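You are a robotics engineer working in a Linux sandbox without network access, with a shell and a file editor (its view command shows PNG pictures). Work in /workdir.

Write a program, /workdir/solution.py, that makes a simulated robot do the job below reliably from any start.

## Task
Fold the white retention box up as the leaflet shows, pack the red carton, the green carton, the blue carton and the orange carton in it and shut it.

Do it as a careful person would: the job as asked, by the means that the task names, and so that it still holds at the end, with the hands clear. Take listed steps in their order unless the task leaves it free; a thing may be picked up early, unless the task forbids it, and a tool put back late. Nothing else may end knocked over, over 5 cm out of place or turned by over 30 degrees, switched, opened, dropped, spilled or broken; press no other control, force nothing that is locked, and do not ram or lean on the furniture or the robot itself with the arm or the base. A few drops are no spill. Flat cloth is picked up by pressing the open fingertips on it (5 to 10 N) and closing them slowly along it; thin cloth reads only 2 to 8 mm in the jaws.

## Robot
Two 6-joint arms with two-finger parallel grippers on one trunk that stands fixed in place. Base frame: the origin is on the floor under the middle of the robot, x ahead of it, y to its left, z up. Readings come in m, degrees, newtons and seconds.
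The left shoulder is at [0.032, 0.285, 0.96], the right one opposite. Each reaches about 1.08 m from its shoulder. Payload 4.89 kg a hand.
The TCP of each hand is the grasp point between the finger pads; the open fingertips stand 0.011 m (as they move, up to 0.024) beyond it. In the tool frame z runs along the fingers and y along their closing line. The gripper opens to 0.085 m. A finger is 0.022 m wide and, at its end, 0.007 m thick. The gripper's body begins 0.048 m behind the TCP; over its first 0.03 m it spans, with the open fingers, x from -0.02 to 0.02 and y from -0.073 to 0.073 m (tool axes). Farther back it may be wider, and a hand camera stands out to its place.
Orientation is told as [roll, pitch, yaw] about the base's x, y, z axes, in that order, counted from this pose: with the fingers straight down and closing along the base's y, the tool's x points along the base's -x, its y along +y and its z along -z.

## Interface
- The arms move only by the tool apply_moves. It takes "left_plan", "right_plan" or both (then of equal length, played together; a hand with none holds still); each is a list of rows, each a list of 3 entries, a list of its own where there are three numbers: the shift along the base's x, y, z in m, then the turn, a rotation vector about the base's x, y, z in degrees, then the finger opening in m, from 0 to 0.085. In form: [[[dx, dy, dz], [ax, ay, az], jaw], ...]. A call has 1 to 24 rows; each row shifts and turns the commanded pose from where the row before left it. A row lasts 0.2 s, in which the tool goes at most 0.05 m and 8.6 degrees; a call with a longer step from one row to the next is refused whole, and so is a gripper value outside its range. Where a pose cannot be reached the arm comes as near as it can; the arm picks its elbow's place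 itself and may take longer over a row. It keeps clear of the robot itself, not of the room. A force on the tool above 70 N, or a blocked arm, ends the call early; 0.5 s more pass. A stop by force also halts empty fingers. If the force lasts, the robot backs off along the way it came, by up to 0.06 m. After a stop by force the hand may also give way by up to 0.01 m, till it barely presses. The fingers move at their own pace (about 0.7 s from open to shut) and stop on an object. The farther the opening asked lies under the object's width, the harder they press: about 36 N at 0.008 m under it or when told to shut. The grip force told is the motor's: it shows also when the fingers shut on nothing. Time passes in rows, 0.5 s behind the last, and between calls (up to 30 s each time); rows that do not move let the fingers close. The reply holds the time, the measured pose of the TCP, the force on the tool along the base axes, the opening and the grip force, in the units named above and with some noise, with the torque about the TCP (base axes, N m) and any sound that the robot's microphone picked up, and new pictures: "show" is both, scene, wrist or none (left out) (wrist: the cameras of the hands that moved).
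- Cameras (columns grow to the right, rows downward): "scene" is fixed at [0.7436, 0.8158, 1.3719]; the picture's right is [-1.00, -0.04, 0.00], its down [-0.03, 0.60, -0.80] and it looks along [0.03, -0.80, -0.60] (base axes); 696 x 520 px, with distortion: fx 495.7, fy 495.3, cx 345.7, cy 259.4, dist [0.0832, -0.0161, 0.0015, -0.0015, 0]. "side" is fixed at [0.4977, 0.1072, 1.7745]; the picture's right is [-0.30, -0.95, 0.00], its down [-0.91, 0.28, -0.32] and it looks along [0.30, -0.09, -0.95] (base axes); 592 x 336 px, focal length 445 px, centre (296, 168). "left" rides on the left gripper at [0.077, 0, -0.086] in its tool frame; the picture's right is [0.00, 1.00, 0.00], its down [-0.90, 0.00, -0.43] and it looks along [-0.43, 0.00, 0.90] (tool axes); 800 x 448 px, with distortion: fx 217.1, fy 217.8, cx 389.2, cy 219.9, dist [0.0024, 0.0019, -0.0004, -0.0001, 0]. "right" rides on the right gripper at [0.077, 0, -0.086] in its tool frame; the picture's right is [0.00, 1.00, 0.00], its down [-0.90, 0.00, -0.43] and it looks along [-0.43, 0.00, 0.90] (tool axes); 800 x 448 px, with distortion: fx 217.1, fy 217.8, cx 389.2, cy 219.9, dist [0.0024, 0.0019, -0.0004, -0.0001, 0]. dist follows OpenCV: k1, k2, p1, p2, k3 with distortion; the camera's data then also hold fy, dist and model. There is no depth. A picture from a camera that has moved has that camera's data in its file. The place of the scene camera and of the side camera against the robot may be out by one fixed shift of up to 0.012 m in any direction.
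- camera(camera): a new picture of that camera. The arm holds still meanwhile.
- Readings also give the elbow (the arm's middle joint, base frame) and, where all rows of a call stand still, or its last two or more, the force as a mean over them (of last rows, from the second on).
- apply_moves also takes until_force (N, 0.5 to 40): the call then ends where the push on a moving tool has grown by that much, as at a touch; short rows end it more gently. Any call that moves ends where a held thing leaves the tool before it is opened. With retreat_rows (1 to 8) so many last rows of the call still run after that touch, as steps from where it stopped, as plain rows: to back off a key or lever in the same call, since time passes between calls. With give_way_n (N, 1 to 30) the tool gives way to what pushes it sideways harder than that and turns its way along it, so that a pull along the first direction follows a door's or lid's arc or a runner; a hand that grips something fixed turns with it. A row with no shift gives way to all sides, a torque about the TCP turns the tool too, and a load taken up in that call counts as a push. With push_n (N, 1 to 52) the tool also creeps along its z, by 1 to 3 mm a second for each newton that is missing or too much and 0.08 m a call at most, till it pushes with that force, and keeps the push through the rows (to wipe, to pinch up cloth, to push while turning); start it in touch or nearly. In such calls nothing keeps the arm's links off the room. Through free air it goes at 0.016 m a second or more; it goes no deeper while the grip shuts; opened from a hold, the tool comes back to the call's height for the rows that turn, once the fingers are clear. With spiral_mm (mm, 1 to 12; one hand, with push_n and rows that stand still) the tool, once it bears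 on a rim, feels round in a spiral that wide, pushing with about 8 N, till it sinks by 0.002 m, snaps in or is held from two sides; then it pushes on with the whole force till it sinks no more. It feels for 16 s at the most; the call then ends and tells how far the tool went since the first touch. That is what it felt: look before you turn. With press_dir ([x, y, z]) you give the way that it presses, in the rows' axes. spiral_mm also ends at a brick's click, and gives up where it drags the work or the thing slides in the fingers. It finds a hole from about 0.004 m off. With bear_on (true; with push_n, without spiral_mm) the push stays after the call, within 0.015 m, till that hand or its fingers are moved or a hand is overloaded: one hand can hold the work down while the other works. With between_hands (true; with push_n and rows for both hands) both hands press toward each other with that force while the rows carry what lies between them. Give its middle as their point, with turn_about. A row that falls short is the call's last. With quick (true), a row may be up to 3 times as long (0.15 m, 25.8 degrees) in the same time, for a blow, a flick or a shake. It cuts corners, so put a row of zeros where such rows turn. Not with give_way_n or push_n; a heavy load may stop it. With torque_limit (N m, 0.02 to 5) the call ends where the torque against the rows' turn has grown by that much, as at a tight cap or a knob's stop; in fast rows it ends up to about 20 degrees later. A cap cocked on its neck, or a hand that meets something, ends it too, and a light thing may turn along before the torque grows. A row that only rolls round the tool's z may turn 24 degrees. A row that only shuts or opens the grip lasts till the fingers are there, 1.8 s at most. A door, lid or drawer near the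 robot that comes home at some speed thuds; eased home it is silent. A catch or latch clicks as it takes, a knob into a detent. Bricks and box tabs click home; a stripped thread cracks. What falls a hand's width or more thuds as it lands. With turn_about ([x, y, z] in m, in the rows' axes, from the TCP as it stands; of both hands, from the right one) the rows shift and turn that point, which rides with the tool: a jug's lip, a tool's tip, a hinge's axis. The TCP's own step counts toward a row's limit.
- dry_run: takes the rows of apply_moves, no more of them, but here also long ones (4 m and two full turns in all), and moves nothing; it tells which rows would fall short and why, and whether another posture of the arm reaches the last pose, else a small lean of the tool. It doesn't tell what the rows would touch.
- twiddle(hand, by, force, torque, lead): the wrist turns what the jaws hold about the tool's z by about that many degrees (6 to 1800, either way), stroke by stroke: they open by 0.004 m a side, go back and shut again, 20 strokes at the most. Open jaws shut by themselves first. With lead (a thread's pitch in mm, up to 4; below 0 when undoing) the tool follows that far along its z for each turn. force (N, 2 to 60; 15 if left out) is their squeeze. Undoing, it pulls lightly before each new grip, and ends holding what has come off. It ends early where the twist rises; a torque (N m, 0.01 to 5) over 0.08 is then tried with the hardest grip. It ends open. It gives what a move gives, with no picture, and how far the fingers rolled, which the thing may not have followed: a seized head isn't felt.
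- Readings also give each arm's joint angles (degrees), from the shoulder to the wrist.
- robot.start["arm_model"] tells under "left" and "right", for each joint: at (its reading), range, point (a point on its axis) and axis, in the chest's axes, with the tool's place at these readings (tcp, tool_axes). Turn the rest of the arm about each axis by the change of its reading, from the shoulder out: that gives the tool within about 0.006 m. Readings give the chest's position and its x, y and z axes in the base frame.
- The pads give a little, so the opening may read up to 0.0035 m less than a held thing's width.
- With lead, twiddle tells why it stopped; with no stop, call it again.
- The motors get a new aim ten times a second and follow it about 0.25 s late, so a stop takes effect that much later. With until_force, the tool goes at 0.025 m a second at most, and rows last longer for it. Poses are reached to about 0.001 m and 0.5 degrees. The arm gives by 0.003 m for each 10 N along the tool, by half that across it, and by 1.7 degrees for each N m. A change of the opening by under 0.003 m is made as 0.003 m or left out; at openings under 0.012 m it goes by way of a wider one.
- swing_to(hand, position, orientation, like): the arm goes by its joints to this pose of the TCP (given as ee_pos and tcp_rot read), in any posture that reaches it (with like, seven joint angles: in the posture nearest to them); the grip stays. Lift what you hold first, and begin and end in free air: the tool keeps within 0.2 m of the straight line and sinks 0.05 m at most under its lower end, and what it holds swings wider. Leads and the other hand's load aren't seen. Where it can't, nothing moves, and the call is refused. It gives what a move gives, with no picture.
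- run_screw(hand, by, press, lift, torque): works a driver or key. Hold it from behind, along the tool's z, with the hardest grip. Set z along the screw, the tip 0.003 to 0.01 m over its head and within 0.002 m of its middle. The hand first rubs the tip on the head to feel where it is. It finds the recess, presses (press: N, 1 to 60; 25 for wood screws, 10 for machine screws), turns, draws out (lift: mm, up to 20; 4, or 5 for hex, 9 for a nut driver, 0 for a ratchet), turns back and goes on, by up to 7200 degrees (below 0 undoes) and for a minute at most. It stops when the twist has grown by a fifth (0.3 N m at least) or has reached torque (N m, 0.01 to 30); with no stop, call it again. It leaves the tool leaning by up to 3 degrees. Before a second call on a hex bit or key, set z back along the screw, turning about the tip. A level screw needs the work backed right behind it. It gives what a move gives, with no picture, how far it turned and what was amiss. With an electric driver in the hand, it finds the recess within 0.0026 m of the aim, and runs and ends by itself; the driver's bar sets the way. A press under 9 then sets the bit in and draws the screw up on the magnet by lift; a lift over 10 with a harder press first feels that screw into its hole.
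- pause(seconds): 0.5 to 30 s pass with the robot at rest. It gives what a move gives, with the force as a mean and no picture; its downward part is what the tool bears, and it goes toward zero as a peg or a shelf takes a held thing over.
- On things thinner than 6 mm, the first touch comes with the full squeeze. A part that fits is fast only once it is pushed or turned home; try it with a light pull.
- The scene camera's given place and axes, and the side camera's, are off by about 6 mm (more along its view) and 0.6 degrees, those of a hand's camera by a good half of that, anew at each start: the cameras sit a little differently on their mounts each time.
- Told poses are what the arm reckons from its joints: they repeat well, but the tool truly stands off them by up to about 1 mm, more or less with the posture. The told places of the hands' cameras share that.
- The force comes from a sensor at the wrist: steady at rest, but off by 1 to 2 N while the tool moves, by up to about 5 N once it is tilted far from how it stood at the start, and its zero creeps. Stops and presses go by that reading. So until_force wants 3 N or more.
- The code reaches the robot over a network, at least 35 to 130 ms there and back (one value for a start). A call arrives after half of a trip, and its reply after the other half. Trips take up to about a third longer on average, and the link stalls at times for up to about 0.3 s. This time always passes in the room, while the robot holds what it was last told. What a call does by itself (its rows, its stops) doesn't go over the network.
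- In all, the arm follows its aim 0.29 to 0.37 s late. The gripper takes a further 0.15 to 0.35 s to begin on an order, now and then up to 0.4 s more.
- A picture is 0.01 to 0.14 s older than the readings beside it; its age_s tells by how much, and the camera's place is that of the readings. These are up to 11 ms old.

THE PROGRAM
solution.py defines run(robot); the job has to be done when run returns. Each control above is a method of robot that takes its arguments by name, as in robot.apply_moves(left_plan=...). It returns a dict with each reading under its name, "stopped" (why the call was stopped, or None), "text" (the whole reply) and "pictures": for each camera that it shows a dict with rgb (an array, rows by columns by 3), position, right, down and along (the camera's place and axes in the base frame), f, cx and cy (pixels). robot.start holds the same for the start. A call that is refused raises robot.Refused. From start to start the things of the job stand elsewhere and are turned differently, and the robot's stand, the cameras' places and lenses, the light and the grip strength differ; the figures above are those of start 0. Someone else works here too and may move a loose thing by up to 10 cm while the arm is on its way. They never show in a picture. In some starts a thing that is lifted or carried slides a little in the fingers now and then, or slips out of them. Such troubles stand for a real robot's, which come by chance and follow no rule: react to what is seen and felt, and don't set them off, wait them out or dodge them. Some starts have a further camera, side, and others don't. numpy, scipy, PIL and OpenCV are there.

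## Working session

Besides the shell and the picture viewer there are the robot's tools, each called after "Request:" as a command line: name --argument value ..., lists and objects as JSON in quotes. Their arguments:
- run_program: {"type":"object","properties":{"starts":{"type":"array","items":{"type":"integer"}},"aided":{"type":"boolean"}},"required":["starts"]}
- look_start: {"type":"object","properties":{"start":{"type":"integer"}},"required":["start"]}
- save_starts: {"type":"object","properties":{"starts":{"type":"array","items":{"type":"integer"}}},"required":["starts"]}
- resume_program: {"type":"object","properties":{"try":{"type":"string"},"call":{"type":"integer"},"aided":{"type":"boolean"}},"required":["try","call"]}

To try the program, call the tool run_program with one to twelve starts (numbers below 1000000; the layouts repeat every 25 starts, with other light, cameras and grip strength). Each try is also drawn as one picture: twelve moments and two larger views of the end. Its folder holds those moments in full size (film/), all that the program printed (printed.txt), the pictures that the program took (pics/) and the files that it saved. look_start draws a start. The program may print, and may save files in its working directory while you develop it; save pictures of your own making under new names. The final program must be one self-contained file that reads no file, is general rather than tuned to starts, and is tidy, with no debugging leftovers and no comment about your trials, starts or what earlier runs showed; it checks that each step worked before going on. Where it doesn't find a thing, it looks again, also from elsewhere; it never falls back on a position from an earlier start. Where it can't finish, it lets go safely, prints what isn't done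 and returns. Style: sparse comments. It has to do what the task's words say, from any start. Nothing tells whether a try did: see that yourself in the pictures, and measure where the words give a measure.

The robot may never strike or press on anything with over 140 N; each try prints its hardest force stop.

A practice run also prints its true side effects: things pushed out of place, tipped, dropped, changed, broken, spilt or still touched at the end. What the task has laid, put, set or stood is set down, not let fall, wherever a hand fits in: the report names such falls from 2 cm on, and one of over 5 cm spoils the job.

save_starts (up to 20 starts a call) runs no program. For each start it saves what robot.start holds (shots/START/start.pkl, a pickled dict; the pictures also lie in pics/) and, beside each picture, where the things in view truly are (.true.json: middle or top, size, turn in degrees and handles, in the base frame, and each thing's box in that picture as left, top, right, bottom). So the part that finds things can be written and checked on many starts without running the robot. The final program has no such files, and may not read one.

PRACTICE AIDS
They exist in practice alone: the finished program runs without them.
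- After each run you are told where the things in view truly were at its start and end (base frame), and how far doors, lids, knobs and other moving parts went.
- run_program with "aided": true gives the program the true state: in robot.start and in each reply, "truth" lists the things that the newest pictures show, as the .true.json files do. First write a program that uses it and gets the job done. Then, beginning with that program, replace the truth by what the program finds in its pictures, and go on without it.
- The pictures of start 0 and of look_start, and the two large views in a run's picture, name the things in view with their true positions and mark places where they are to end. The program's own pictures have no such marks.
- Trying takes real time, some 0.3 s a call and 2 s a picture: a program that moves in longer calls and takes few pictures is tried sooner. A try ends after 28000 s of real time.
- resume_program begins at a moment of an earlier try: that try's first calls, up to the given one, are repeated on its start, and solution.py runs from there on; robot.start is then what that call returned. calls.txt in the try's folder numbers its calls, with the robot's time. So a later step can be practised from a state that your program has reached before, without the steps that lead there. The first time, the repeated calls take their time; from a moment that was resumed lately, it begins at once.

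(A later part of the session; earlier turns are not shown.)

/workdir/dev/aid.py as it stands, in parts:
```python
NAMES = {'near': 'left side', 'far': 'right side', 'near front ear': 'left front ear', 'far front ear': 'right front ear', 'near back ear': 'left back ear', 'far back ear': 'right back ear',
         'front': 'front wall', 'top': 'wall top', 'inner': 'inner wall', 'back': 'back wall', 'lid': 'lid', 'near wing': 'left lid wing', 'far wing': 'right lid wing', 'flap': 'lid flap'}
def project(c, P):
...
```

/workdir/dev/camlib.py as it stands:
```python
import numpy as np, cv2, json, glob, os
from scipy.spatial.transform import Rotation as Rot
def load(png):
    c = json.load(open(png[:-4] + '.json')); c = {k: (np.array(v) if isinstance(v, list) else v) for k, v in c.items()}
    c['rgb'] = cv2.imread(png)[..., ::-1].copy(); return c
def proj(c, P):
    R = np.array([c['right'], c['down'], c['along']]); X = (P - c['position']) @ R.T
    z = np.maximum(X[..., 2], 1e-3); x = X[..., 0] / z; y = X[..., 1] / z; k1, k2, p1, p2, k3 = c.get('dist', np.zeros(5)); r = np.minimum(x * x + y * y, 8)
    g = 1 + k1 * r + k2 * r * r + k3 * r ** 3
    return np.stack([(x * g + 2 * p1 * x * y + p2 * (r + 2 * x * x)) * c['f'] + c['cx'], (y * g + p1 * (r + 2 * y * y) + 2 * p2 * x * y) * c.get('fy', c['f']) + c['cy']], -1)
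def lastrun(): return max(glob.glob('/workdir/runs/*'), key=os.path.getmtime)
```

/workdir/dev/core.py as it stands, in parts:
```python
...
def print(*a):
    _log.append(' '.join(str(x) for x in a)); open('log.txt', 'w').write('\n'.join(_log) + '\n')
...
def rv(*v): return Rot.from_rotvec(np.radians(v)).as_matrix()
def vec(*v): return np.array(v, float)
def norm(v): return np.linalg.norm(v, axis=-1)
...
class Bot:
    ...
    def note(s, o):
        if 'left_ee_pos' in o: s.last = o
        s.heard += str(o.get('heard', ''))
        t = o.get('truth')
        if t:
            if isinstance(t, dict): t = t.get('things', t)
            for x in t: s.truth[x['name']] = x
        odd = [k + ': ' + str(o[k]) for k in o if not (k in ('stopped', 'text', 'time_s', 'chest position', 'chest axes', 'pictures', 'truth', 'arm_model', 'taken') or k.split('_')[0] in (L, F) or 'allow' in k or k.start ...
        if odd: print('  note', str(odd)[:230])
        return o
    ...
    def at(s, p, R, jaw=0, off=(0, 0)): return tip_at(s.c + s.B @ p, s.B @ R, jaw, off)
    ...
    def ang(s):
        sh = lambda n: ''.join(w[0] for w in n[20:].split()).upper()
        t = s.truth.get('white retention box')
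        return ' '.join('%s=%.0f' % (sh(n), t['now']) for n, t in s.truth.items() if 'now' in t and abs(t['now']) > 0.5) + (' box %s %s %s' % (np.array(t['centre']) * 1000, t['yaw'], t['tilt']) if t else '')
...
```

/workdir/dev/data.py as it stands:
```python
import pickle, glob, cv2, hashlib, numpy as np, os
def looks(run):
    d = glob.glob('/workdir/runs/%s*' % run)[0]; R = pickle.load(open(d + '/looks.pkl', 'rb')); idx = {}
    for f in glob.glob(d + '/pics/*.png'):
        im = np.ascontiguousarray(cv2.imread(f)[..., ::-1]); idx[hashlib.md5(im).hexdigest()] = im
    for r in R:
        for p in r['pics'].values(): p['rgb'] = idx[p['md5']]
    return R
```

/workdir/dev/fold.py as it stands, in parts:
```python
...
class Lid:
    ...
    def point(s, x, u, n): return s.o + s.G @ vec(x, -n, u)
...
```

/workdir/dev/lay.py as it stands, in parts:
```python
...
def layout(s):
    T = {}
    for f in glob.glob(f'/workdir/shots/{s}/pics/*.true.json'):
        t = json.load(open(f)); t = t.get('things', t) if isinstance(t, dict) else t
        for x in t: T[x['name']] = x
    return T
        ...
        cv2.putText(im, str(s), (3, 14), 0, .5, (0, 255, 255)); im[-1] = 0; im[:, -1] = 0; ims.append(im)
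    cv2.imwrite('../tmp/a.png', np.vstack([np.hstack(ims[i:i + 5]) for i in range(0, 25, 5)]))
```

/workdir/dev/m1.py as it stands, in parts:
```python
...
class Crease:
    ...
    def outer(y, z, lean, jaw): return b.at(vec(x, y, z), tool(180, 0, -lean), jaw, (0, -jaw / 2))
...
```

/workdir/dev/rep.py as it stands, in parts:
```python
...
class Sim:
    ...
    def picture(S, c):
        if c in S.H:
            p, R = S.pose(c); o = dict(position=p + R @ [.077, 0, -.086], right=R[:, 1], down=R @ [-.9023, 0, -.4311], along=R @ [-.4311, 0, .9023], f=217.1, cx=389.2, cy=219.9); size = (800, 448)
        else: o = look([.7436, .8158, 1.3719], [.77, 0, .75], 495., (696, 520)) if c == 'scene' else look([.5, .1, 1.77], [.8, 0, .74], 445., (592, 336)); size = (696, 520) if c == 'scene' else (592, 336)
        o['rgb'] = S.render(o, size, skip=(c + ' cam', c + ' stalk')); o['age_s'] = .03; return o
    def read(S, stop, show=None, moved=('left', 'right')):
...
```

View /workdir/tmp/a.png

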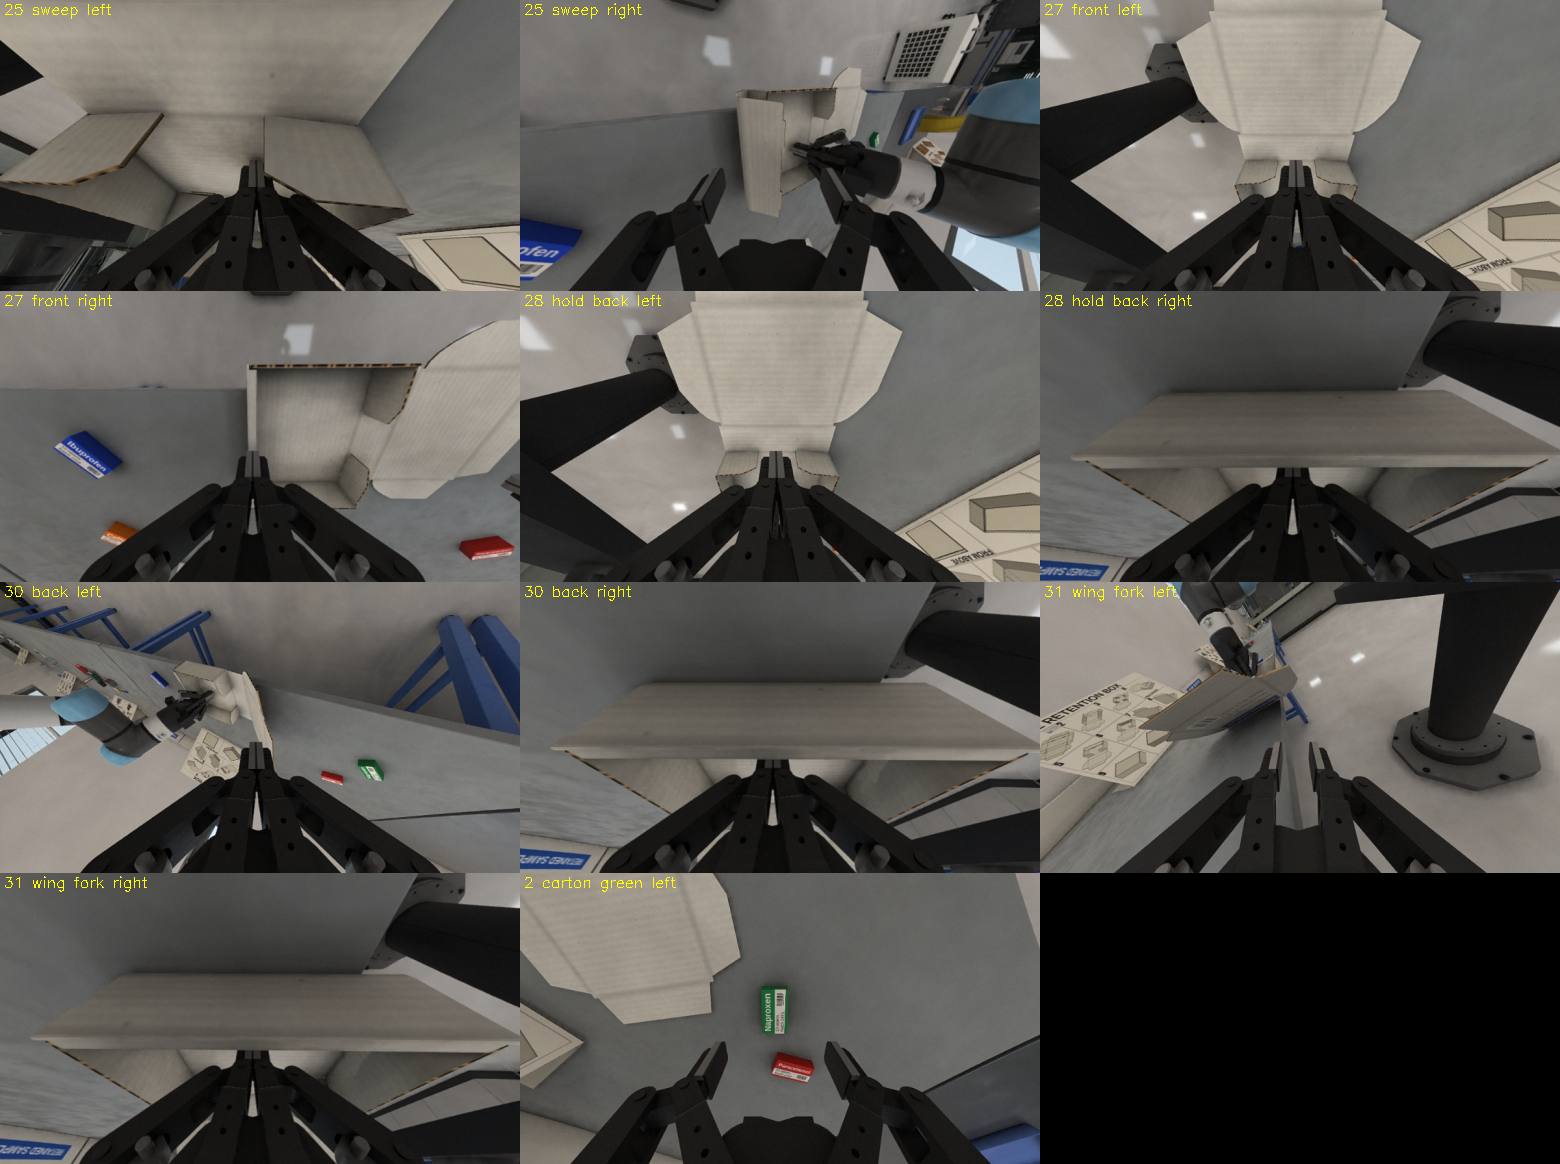

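```bash
cd /workdir/dev; cat > see.py <<'EOF'
from scipy.optimize import least_squares
def rect(x0, x1, y0, y1): return [(x0, y0), (x1, y0), (x1, y1), (x0, y1)]
def both_ways(half): return half + [(-x, y) for x, y in half[::-1]]
def die_cut():
    """name: (parent, a point on the crease, the way from it into the panel, outline), all in the flat blank."""
    panels = {'base': (None, (0, 0), (0, 0), rect(-91.4, 91.4, -76.5, 76.5)),
              'front': ('base', (0, -76.5), (0, -1), rect(-92, 92, -129.6, -76.5)),
              'top': ('front', (0, -129.6), (0, -1), rect(-88.5, 88.5, -136.4, -129.6)),
              'inner': ('top', (0, -136.4), (0, -1), both_ways([(88.3, -136.4), (85.5, -186.6), (67, -186.6), (65, -189.8), (36, -189.8), (34, -186.6)])),
              'back': ('base', (0, 76.5), (0, 1), rect(-91.4, 91.4, 76.5, 129.7)),
              'lid': ('back', (0, 129.7), (0, 1), rect(-87, 87, 129.7, 272.7)),
              'flap': ('lid', (0, 272.7), (0, 1), both_ways([(82.5, 272.7), (70.7, 317.5)]))}
    ear = np.array([(94.5, 73.2), (142.5, 73.2), (142.5, 112.5), (132.5, 132.4), (94.5, 132.4)])
    wing = np.array([(87, 136), (95.8, 138), (104.7, 143.7), (113.3, 153), (121.5, 165.3), (129.4, 181), (131.7, 190), (131.7, 248.5), (87, 266)])
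    for sx, side in SIDE.items():
        panels[side] = ('base', (sx * 91.4, 0), (sx, 0), rect(sx * 91.4, sx * 144.4, -73.2, 73.2))
        panels[side + ' wing'] = ('lid', (sx * 87, 0), (sx, 0), wing * [sx, 1])
        for sy, end in END.items(): panels[f'{side} {end} ear'] = (side, (0, sy * 73.2), (0, sy), ear * [sx, sy])
    return panels
SIDE = {-1: 'near', 1: 'far'}; END = {-1: 'front', 1: 'back'}
class Blank:
    """The jointed card. Its state is x, y, yaw, height and then each crease's angle."""
    def __init__(s):
        s.panels = die_cut(); s.names = list(s.panels); s.index = {n: 3 + i for i, n in enumerate(s.names) if i}
        s.map = np.full((1300, 1300), 255, np.uint8); rows = []
        for k, (_, _, _, outline) in enumerate(s.panels.values()):
            P = np.array(outline, float); P = P if cv2.contourArea(P.astype('f4'), True) > 0 else P[::-1]
            cv2.fillPoly(s.map, [np.round(2 * P + 650).astype('i4')], k)
            for a, b in zip(P, np.roll(P, -1, 0)):
                n = int(norm(b - a) / 4); rows += [(k, *a + (b - a) * (i + 0.5) / n, 0, *(b - a) / norm(b - a), 0) for i in range(n)]
        rows = np.array(rows); s.owner = rows[:, 0].astype(int); s.point = rows[:, 1:4]; s.tangent = rows[:, 4:]
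        s.beyond = s.label(s.point + 1.2 * np.cross(s.tangent, UP))
    def label(s, q):
        i = np.clip(2 * q[..., :2] + 650.5, 0, 1299).astype(int)
        return s.map[i[..., 1], i[..., 0]]
    def branch(s, name):
        names = [name]
        for n, panel in s.panels.items():
            if panel[0] in names: names.append(n)
        return np.isin(s.owner, [s.names.index(n) for n in names])
    def frames(s, x):
        hinges = list(s.panels.values())[1:]
        turns = Rot.from_rotvec([vec(out[1], -out[0], 0) * np.radians(a) for (_, _, out, _), a in zip(hinges, x[4:])]).as_matrix()
        R, t = [rv(0, 0, x[2])], [vec(x[0], x[1], x[3] + 1.5)]
        for (parent, p, _, _), turn in zip(hinges, turns):
            k = s.names.index(parent); R.append(R[k] @ turn); t.append(t[k] + (R[k] - R[-1]) @ vec(*p, 0))
        return np.array(R), np.array(t)
    def points(s, frames, i, face):
        R, t = frames; k = s.owner[i]
        return np.einsum('nij,nj->ni', R[k], s.point[i] + np.outer(face, 1.5 * UP)) + t[k]
    def edges(s, x, view, which=True):
        """The borders that a view shows: their numbers, the face that is seen, their points and their normals in the picture."""
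        R, t = frames = s.frames(x); eye = np.einsum('kij,ki->kj', R, view.position - t); faces = np.sign(eye[:, 2])
        crease = s.beyond < 255
        i = np.flatnonzero(which & (~crease | (faces[s.owner] != faces[s.beyond * crease]))); face = faces[s.owner[i]]
        P = s.points(frames, i, face); u = view.project(P)
        along = view.project(P + np.einsum('nij,nj->ni', R[s.owner[i]], s.tangent[i])) - u
        local = np.einsum('kij,kni->knj', R, P - t[:, None]); share = local[..., 2] / (local[..., 2] - eye[:, None, 2] + 1e-9)
        hit = s.label(local + share[..., None] * (eye[:, None] - local)) == np.arange(len(R))[:, None]
        hidden = (hit & (share > 0) & (share < 1) & (share * norm(P - view.position) > 2)).any(0)
        ok = ~hidden & view.sample(view.clear, u).astype(bool) & (norm(along) > 0.25 * view.K[0, 0] / norm(P - view.position))
        n = along[:, ::-1] * [-1, 1] * (view.handed * face / (norm(along) + 1e-9))[:, None]
        return i[ok], face[ok], P[ok], n[ok]
class View:
    """A picture, freed of distortion, with its camera in the working frame."""
    def __init__(s, name, picture, M, mount):
        s.name = name; s.K = np.array([[picture['f'], 0, picture['cx']], [0, picture.get('fy', picture['f']), picture['cy']], [0, 0, 1]])
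        s.rgb = cv2.undistort(np.asarray(picture['rgb'], 'f4'), s.K, np.asarray(picture.get('dist', np.zeros(5)), float))
        s.told = M @ picture['position'] * 1000, np.array([picture['right'], picture['down'], picture['along']]) @ M
        s.handed = np.linalg.det(M); s.correct(mount)
        grey = s.rgb[..., :2].mean(2); s.white = np.percentile(grey, 90)
        dark = cv2.morphologyEx((cv2.blur(s.rgb.max(2), (3, 3)) < 0.3 * s.white).astype('u1'), cv2.MORPH_OPEN, np.ones((9, 9), 'u1'))
        dark[[0, 1, 2, -3, -2, -1]] = dark[:, [0, 1, 2, -3, -2, -1]] = 1
        s.clear = 1 - cv2.dilate(dark, np.ones((11, 11), 'u1')); s.grey = grey / s.white; s.slopes = {}
    def correct(s, mount):
        s.position = s.told[0] + mount[:3] @ s.told[1]; s.axes = rv(*mount[3:]) @ s.told[1]
    def project(s, P):
        X = (P - s.position) @ (s.K @ s.axes).T
        return X[..., :2] / np.maximum(X[..., 2:], 1e-3)
    def sample(s, image, u):
        h, w = image.shape[:2]
        return image[np.clip(u[..., 1] + 0.5, 0, h - 1).astype(int), np.clip(u[..., 0] + 0.5, 0, w - 1).astype(int)]
    def ground(s, u, z):
        ray = np.linalg.solve(s.K @ s.axes, [*u, 1])
        return s.position + ray * (z - s.position[2]) / min(ray[2], -1e-6)
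    def slope(s, blur):
        """How steeply the picture darkens, in units of the faintest edge that counts."""
        if blur not in s.slopes:
            g = cv2.GaussianBlur(s.grey, (0, 0), blur); s.slopes[blur] = -np.dstack(np.gradient(g)[::-1]) * np.hypot(blur, 1) / 0.03
        return s.slopes[blur]
    def agreement(s, u, n, blur):
        g = s.sample(s.slope(blur), u); across = (g * n).sum(-1)
        return s.sample(s.clear, u) * (np.clip(across / 1.5, 0, 1) * (across / (norm(g) + 1e-6)) ** 4 - 0.3)
    def match(s, u, n, reach):
        d = np.arange(-reach - 0.5, reach + 0.6, 0.5); at = (u[:, None] + d[:, None] * n[:, None]).astype('f4'); rows = np.arange(len(u))
        g = cv2.remap(s.slope(0.8), at[..., 0], at[..., 1], cv2.INTER_CUBIC); p = (g * n[:, None]).sum(2); mid = p[:, 1:-1]
        peak = (mid > 1) & (mid >= p[:, 2:]) & (mid > p[:, :-2]) & (mid > 0.8 * norm(g)[:, 1:-1]) & (s.sample(s.clear, at)[:, 1:-1] > 0)
        j = np.where(peak, np.minimum(mid, 3) - 2 * abs(d[1:-1]) / reach, -9).argmax(1); a, b, c = (p[rows, j + k] for k in range(3))
        return peak[rows, j], u + n * (d[j + 1] + 0.25 * (a - c) / np.minimum(a - 2 * b + c, -1e-6))[:, None]
BLANK = Blank()
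def agreement(x, views, which=True, blur=1.5):
    total = 0
    for v in views:
        _, _, P, n = BLANK.edges(x, v, which); total += v.agreement(v.project(P), n, blur).sum()
    return total
def scan(x, views, name, angles):
    tries = np.tile(x, (len(angles), 1)); tries[:, BLANK.index[name]] = angles; which = BLANK.branch(name)
    return max(tries, key=lambda y: agreement(y, views, which, 2.5) - 0.02 * abs(y - x).sum())
def search(x, views, span, yaws, step, keep=1):
    """The best places for the card as it is folded, on a grid around x."""
    grid = np.stack(np.meshgrid(*[np.arange(-r, r + 1., step) for r in span], [0.]), -1).reshape(-1, 3); found = []
    for yaw in yaws:
        y = x.copy(); y[2] += yaw; total = np.zeros(len(grid))
        for v in views:
            _, _, P, n = BLANK.edges(y, v); k = max(1, len(P) // 90)
            total += k * v.agreement(v.project(P[::k] + grid[:, None]), n[::k], 3.5).sum(1)
        y[:2] += grid[total.argmax(), :2]; found.append((total.max(), y))
    return [y for _, y in sorted(found, key=lambda f: -f[0])[:keep]]
def refine(x, views, spread, reaches=(9, 6, 4, 3, 2), mounts=None):
    """Fits the state, and the cameras' mounts if given, to the edges; spread tells how far each figure may be off."""
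    def project(z, seen):
        frames = BLANK.frames(z[:len(x)])
        if mounts is not None:
            for v in views: v.correct(z[len(x):].reshape(-1, 6)[list(mounts).index(v.name)])
        return np.concatenate([((v.project(BLANK.points(frames, i, face)) - u) * n).sum(1) for v, i, face, n, u in seen] + [[]])
    z = prior = x.copy()
    if mounts is not None: z = prior = np.concatenate([x, *mounts.values()]); spread = np.r_[spread, np.tile([3, 3, 3, 0.4, 0.4, 0.4], len(mounts))]
    free = np.flatnonzero(spread); info = np.diag(spread[free] ** -2.); H = info
    for reach in reaches:
        seen = []
        for v in views:
            i, face, P, n = BLANK.edges(z[:len(x)], v)
            if len(i):
                ok, u = v.match(v.project(P), n, reach); seen.append((v, i[ok], face[ok], n[ok], u[ok]))
        nudged = [project(z + 0.01 * np.eye(len(z))[k], seen) for k in free]; r = project(z, seen); J = (np.transpose(nudged) - r[:, None]) / 0.01
        change = np.zeros(len(free))
        for _ in range(6):
            w = 0.5 / (1 + ((r + J @ change) / (0.25 * reach)) ** 2); H = J.T @ (w[:, None] * J) + info
            change = -np.linalg.solve(H, J.T @ (w * r) + info @ (z - prior)[free])
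        z = z.copy(); z[free] += change; project(z, [])
    if mounts is not None: mounts.update(zip(mounts, z[len(x):].reshape(-1, 6)))
    error = np.zeros(len(z)); error[free] = np.sqrt(np.diag(np.linalg.inv(H)))
    return z[:len(x)], error[:len(x)]
def support(x, views, which=True):
    """How many of the borders that should show are there, and how many should."""
    good = total = 0
    for v in views:
        i, _, P, n = BLANK.edges(x, v, which); total += len(i)
        if len(i): good += v.match(v.project(P), n, 1.5)[0].sum()
    return good, total
def spreads(place=10, turn=3, height=0, rest=0.7, **loose):
    s = np.r_[place, place, turn, height, np.full(14, rest)]
    for n, v in loose.items(): s[BLANK.index[n]] = v
    return s
def locate(x, views, span, yaws, step=10):
    tries = [refine(y, views, spreads(20, 5, rest=0))[0] for y in search(x, views, span, yaws, step, 5)]
    return max(tries, key=lambda y: support(y, views)[0])
EOF
cat > tk.py <<'EOF'
exec(open('core.py').read() + open('see.py').read()); del print
import data, time
from camlib import load
NAMES = {'near': 'left side', 'far': 'right side', 'near front ear': 'left front ear', 'far front ear': 'right front ear', 'near back ear': 'left back ear', 'far back ear': 'right back ear',
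         'front': 'front wall', 'top': 'wall top', 'inner': 'inner wall', 'back': 'back wall', 'lid': 'lid', 'near wing': 'left lid wing', 'far wing': 'right lid wing', 'flap': 'lid flap'}
def true_state(truth, side):
    b = truth['white retention box']; x = np.zeros(18); x[:4] = b['centre'][0] * 1000, side * b['centre'][1] * 1000, b['yaw'] if side > 0 else (360 - b['yaw']) % 360 - 180, 740
    swap = lambda n: n if side > 0 else n.replace('left', 'X').replace('right', 'left').replace('X', 'right')
    for k, n in NAMES.items(): x[BLANK.index[k]] = truth.get('white retention box ' + swap(n), {'now': 0})['now']
    return x
def draw(x, v, scale=1):
    im = cv2.resize(v.rgb[..., ::-1].astype('u1'), None, fx=scale, fy=scale); i, _, P, n = BLANK.edges(x, v)
    if len(i):
        ok, _ = v.match(v.project(P), n, 1.5)
        for u, o in zip(v.project(P), ok): cv2.circle(im, tuple(np.round((u + .5) * scale * 8 - 4).astype(int).tolist()), 9, (0, 255, 0) if o else (0, 0, 255), -1, cv2.LINE_AA, 3)
    return im
def sheet(ims, cols):
    while len(ims) % cols: ims.append(ims[0] * 0)
    cv2.imwrite('../tmp/a.png', np.vstack([np.hstack(ims[i:i + cols]) for i in range(0, len(ims), cols)]))
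def views(r, mounts, names=(L, F)): return [View(n, p, np.diag([1., r['side'], 1]), mounts[n]) for n, p in r['pics'].items() if n in names and p['position'][2] > 0.775]
EOF
cat > g5.py <<'EOF'
from tk import *
from lay import layout
for s in range(25):
    o = pickle.load(open(f'/workdir/shots/{s}/start.pkl', 'rb')); t = time.time()
    V = [View(n, o['pictures'][n], np.eye(3), np.zeros(6)) for n in (L, F)]
    x = np.zeros(18); x[:4] = 790, 0, 0, 740
    y = locate(x, V, (150, 300), np.arange(0, 360, 4)); tr = true_state(layout(s), 1); d = y[:3] - tr[:3]; d[2] = (d[2] + 180) % 360 - 180
    print(s, d, support(y, V), '%.1fs' % (time.time() - t))
EOF
python g5.py
```

```text
0 [4.3 0.6 0. ] (np.int64(836), 877) 12.6s
1 [-0.4 -0.2 -0.7] (np.int64(827), 886) 11.1s
2 [ 5.4 -8.5  0.1] (np.int64(406), 872) 16.7s
3 [ 0.9 -3.1  0.4] (np.int64(550), 807) 15.2s
4 [-1.1 -3.3 -0.9] (np.int64(599), 877) 9.3s
5 [-3.9 -1.8  0.2] (np.int64(804), 830) 13.6s
6 [-7.1 -2.9  0.4] (np.int64(659), 831) 14.2s
7 [-1.2  2.6  0.3] (np.int64(601), 868) 15.4s
8 [-1.2 -5.5 -0.5] (np.int64(552), 877) 10.3s
9 [-4.  -0.1  0.4] (np.int64(822), 886) 11.6s
10 [-1.1 -5.6 -0.2] (np.int64(799), 838) 12.8s
11 [-3.2  1.2  0. ] (np.int64(497), 697) 8.4s
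12 [-1.6 -0.6 -0.3] (np.int64(556), 928) 8.5s
13 [-4.   5.4  0.3] (np.int64(565), 842) 13.5s
14 [ 5.   0.9 -0.5] (np.int64(487), 863) 14.4s
15 [-1.   0.5  0.3] (np.int64(845), 943) 17.8s
16 [-0.4  3.3 -0.1] (np.int64(508), 900) 14.0s
17 [-0.5 -0.7  0. ] (np.int64(633), 871) 11.6s
18 [-1.2  2.3  0.1] (np.int64(603), 861) 8.9s
19 [ 0.1 -1.3  0.1] (np.int64(655), 920) 8.7s
20 [ 0.9 -1.1 -0.6] (np.int64(740), 907) 10.3s
21 [-1.  -0.2 -0.4] (np.int64(763), 803) 11.7s
22 [ 3.5 -1.1 -0.4] (np.int64(453), 916) 13.4s
23 [2.3 1.1 0.1] (np.int64(533), 954) 11.5s
24 [-2.1  1.3  0.3] (np.int64(608), 896) 11.8s
```

```bash
cd /workdir; ls; ls dev; wc -l dev/*.py | tail -60; cat dev/core.py
```

```text
dev
last
mont
pics
runs
shots
solution.py
start0
tmp
aid.py
camlib.py
carry.py
core.py
data.py
fitgeo.py
fl.py
fold.py
g1.py
g2.py
g3.py
g4.py
g5.py
kin.py
lay.py
lib1.py
log.txt
looks.pkl
m1.py
m2.py
m3.py
main.py
o1.py
o2.py
old
r1.py
rep.py
see.py
t2.py
t3.py
tk.py
v1.py
   47 dev/aid.py
   11 dev/camlib.py
   89 dev/carry.py
  105 dev/core.py
    8 dev/data.py
   50 dev/fitgeo.py
    4 dev/fl.py
  186 dev/fold.py
   16 dev/g1.py
    6 dev/g2.py
   11 dev/g3.py
    6 dev/g4.py
    8 dev/g5.py
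   34 dev/kin.py
   27 dev/lay.py
   81 dev/lib1.py
  129 dev/m1.py
   35 dev/m2.py
   32 dev/m3.py
    6 dev/main.py
   14 dev/o1.py
   13 dev/o2.py
    6 dev/r1.py
  214 dev/rep.py
  157 dev/see.py
    4 dev/t2.py
    7 dev/t3.py
   20 dev/tk.py
    8 dev/v1.py
 1334 total
import numpy as np, cv2, json, pickle, hashlib
from scipy.spatial.transform import Rotation as Rot
np.set_printoptions(precision=1, suppress=True, linewidth=200)
_log = []
def print(*a):
    _log.append(' '.join(str(x) for x in a)); open('log.txt', 'w').write('\n'.join(_log) + '\n')
R0 = np.diag([-1., 1., -1.]); FLIP = np.diag([1., -1., 1.]); TABLE = 740.
L, F = 'left', 'right'; OUT = {L: 1, F: -1}
def sin(a): return np.sin(np.radians(a))
def cos(a): return np.cos(np.radians(a))
def rv(*v): return Rot.from_rotvec(np.radians(v)).as_matrix()
def vec(*v): return np.array(v, float)
def norm(v): return np.linalg.norm(v, axis=-1)
def heading(v): return np.degrees(np.arctan2(v[1], v[0]))
DOWN = vec(0, 0, -1); UP = -DOWN
def ext(w): return 11 + 57.2 * (np.sqrt(1 - ((w / 2 - 5) / 57.2) ** 2) - 0.755)
def tool(cam=180, lx=0, ly=0): return rv(-ly, lx, 0) @ rv(0, 0, cam - 180) @ R0
def posture(h, p, R):
    if h == F: p, R = FLIP @ p, FLIP @ R @ FLIP
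    w = p - 242 * R[:, 2] - [60, 420, 960]
    A = rv(0, 0, -heading(w) - np.degrees(np.arcsin(min(1, 134 / norm(w[:2])))))
    B = A @ R @ R0; w = A @ w; t = np.arctan2(B[0, 2], B[2, 2])
    return np.hypot(w[0] - 100 * np.cos(t), w[2] + 100 * np.sin(t)), np.degrees(np.arctan2(B[1, 0], B[1, 1]))
def reachable(h, p, R, jaw=0):
    stretch, roll = posture(h, p, R)
    return stretch < 800 and abs(roll) < 160
class Halt(Exception): pass
class Slipped(Exception): pass
class Bot:
    def __init__(s, robot):
        s.r = robot; s.mirror(1); s.truth = {}; s.heard = ''; s.note(robot.start); s.jaw = {h: min(85, s.width(h)) for h in (L, F)}; s.B = np.eye(3); s.c = vec(0, 0, TABLE)
    def mirror(s, side):
        s.side = side; s.M = np.diag([1., side, 1.]); s.real = {L: L, F: F} if side > 0 else {L: F, F: L}
    def note(s, o):
        if 'left_ee_pos' in o: s.last = o
        s.heard += str(o.get('heard', ''))
        t = o.get('truth')
        if t:
            if isinstance(t, dict): t = t.get('things', t)
            for x in t: s.truth[x['name']] = x
        odd = [k + ': ' + str(o[k]) for k in o if not (k in ('stopped', 'text', 'time_s', 'chest position', 'chest axes', 'pictures', 'truth', 'arm_model', 'taken') or k.split('_')[0] in (L, F) or 'allow' in k or k.startswith('stop'))]
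        if odd: print('  note', str(odd)[:230])
        return o
    def pose(s, h):
        h = s.real[h]
        return s.M @ s.last[h + '_ee_pos'] * 1000, s.M @ Rot.from_euler('xyz', s.last[h + '_tcp_rot'], degrees=True).as_matrix() @ R0 @ s.M
    def force(s, h): return s.M @ s.last[s.real[h] + '_contact_force']
    def width(s, h): return s.last[s.real[h] + '_width'] * 1000
    def at(s, p, R, jaw=0, off=(0, 0)): return tip_at(s.c + s.B @ p, s.B @ R, jaw, off)
    def tip(s, h, off=(0, 0)):
        p, R = s.pose(h)
        return s.B.T @ (p + R @ [off[0], off[1], ext(s.width(h))] - s.c)
    def by(s, h, d, jaw=None):
        p, R = s.pose(h)
        return p + s.B @ d, R, s.jaw[h] if jaw is None else jaw
    def go(s, paths, step=45, turn=8.4, wait=0, still=0, show=None, holding=False, **kw):
        cur = {h: s.pose(h) for h in paths}; poses = [{h: (*cur[h], paths[h][0][2]) for h in paths}] * wait
        for i in range(max(map(len, paths.values()))):
            d = {}; k = 1
            for h, path in paths.items():
                p, R, j = path[min(i, len(path) - 1)]
                d[h] = (*cur[h], p - cur[h][0], np.degrees(Rot.from_matrix(R @ cur[h][1].T).as_rotvec()), j); cur[h] = (p, R)
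                k = max(k, int(np.ceil(max(np.linalg.norm(d[h][2]) / step, np.linalg.norm(d[h][3]) / turn) - 1e-6)))
            poses += [{h: (p + dp * t, rv(*w * t) @ R, j) for h, (p, R, dp, w, j) in d.items()} for t in np.arange(1, k + 1) / k]
        poses += poses[-1:] * still
        if 'press_dir' in kw: kw['press_dir'] = (s.M @ s.B @ kw['press_dir']).tolist()
        while poses:
            cur = {h: s.pose(h) for h in paths}; rows = {h: [] for h in paths}; n = 0
            while n < len(poses) and len(rows[h]) < 24:
                d = {h: (p - cur[h][0], np.degrees(Rot.from_matrix(R @ cur[h][1].T).as_rotvec()), j) for h, (p, R, j) in poses[n].items()}
                k = max(1, *[max(np.linalg.norm(dp) / 49, np.linalg.norm(w) / 8.55) for dp, w, j in d.values()])
                for h, (dp, w, j) in d.items():
                    rows[h].append([(s.M @ dp / k / 1000).round(7).tolist(), (s.side * s.M @ w / k).round(4).tolist(), j / 1000]); s.jaw[h] = j
                    cur[h] = (cur[h][0] + dp / k, rv(*w / k) @ cur[h][1])
                n += k == 1
            args = {s.real[h] + '_plan': rows[h] for h in paths}
            if show and n == len(poses): args['show'] = show
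            o = s.note(s.r.apply_moves(**args, **kw)); why = str(o['stopped'])
            if 'left the tool' in why:
                print('  (left the tool)', why)
                if holding: raise Slipped
                n = int(why.split('row')[1].split()[0]) - 1
            elif 'as much' in why: return False
            elif o['stopped'] or any('reach' in k for k in o):
                s.rep('STOP ' + why[:90], h); raise Halt
            poses = poses[n:]
        return True
    def via(s, h, goal):
        """The way to a pose, with a pose between where the last joint has to go the long way round."""
        p, R = s.pose(h); roll = posture(h, *goal[:2])[1] - posture(h, p, R)[1]
        return [((p + goal[0]) / 2, R @ rv(0, 0, -OUT[h] * roll / 2), goal[2]), goal] if abs(roll) > 130 else [goal]
    def risen(s, h, height, jaw=None):
        p, R = s.pose(h)
        return vec(p[0], p[1], max(p[2], TABLE + height)), R, s.jaw[h] if jaw is None else jaw
    def rest(s, *hands):
        s.go({h: [s.risen(h, 150)] for h in hands})
        s.go({h: s.via(h, (vec(720, OUT[h] * 330, TABLE + 260), tool(), 0)) for h in hands}, still=1)
    def dwell(s, t): s.note(s.r.pause(seconds=t))
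    def ang(s):
        sh = lambda n: ''.join(w[0] for w in n[20:].split()).upper()
        t = s.truth.get('white retention box')
        return ' '.join('%s=%.0f' % (sh(n), t['now']) for n, t in s.truth.items() if 'now' in t and abs(t['now']) > 0.5) + (' box %s %s %s' % (np.array(t['centre']) * 1000, t['yaw'], t['tilt']) if t else '')
    def rep(s, tag, h=L):
        print(tag, 't=%.0f' % s.last['time_s'], 'tip', s.tip(h), 'F', s.B.T @ s.force(h), 'o', s.B.T @ s.force(L if h == F else F), s.ang())
def tip_at(p, R, jaw=0, off=(0, 0)): return p - R @ [off[0], off[1], ext(jaw)], R, jaw
```

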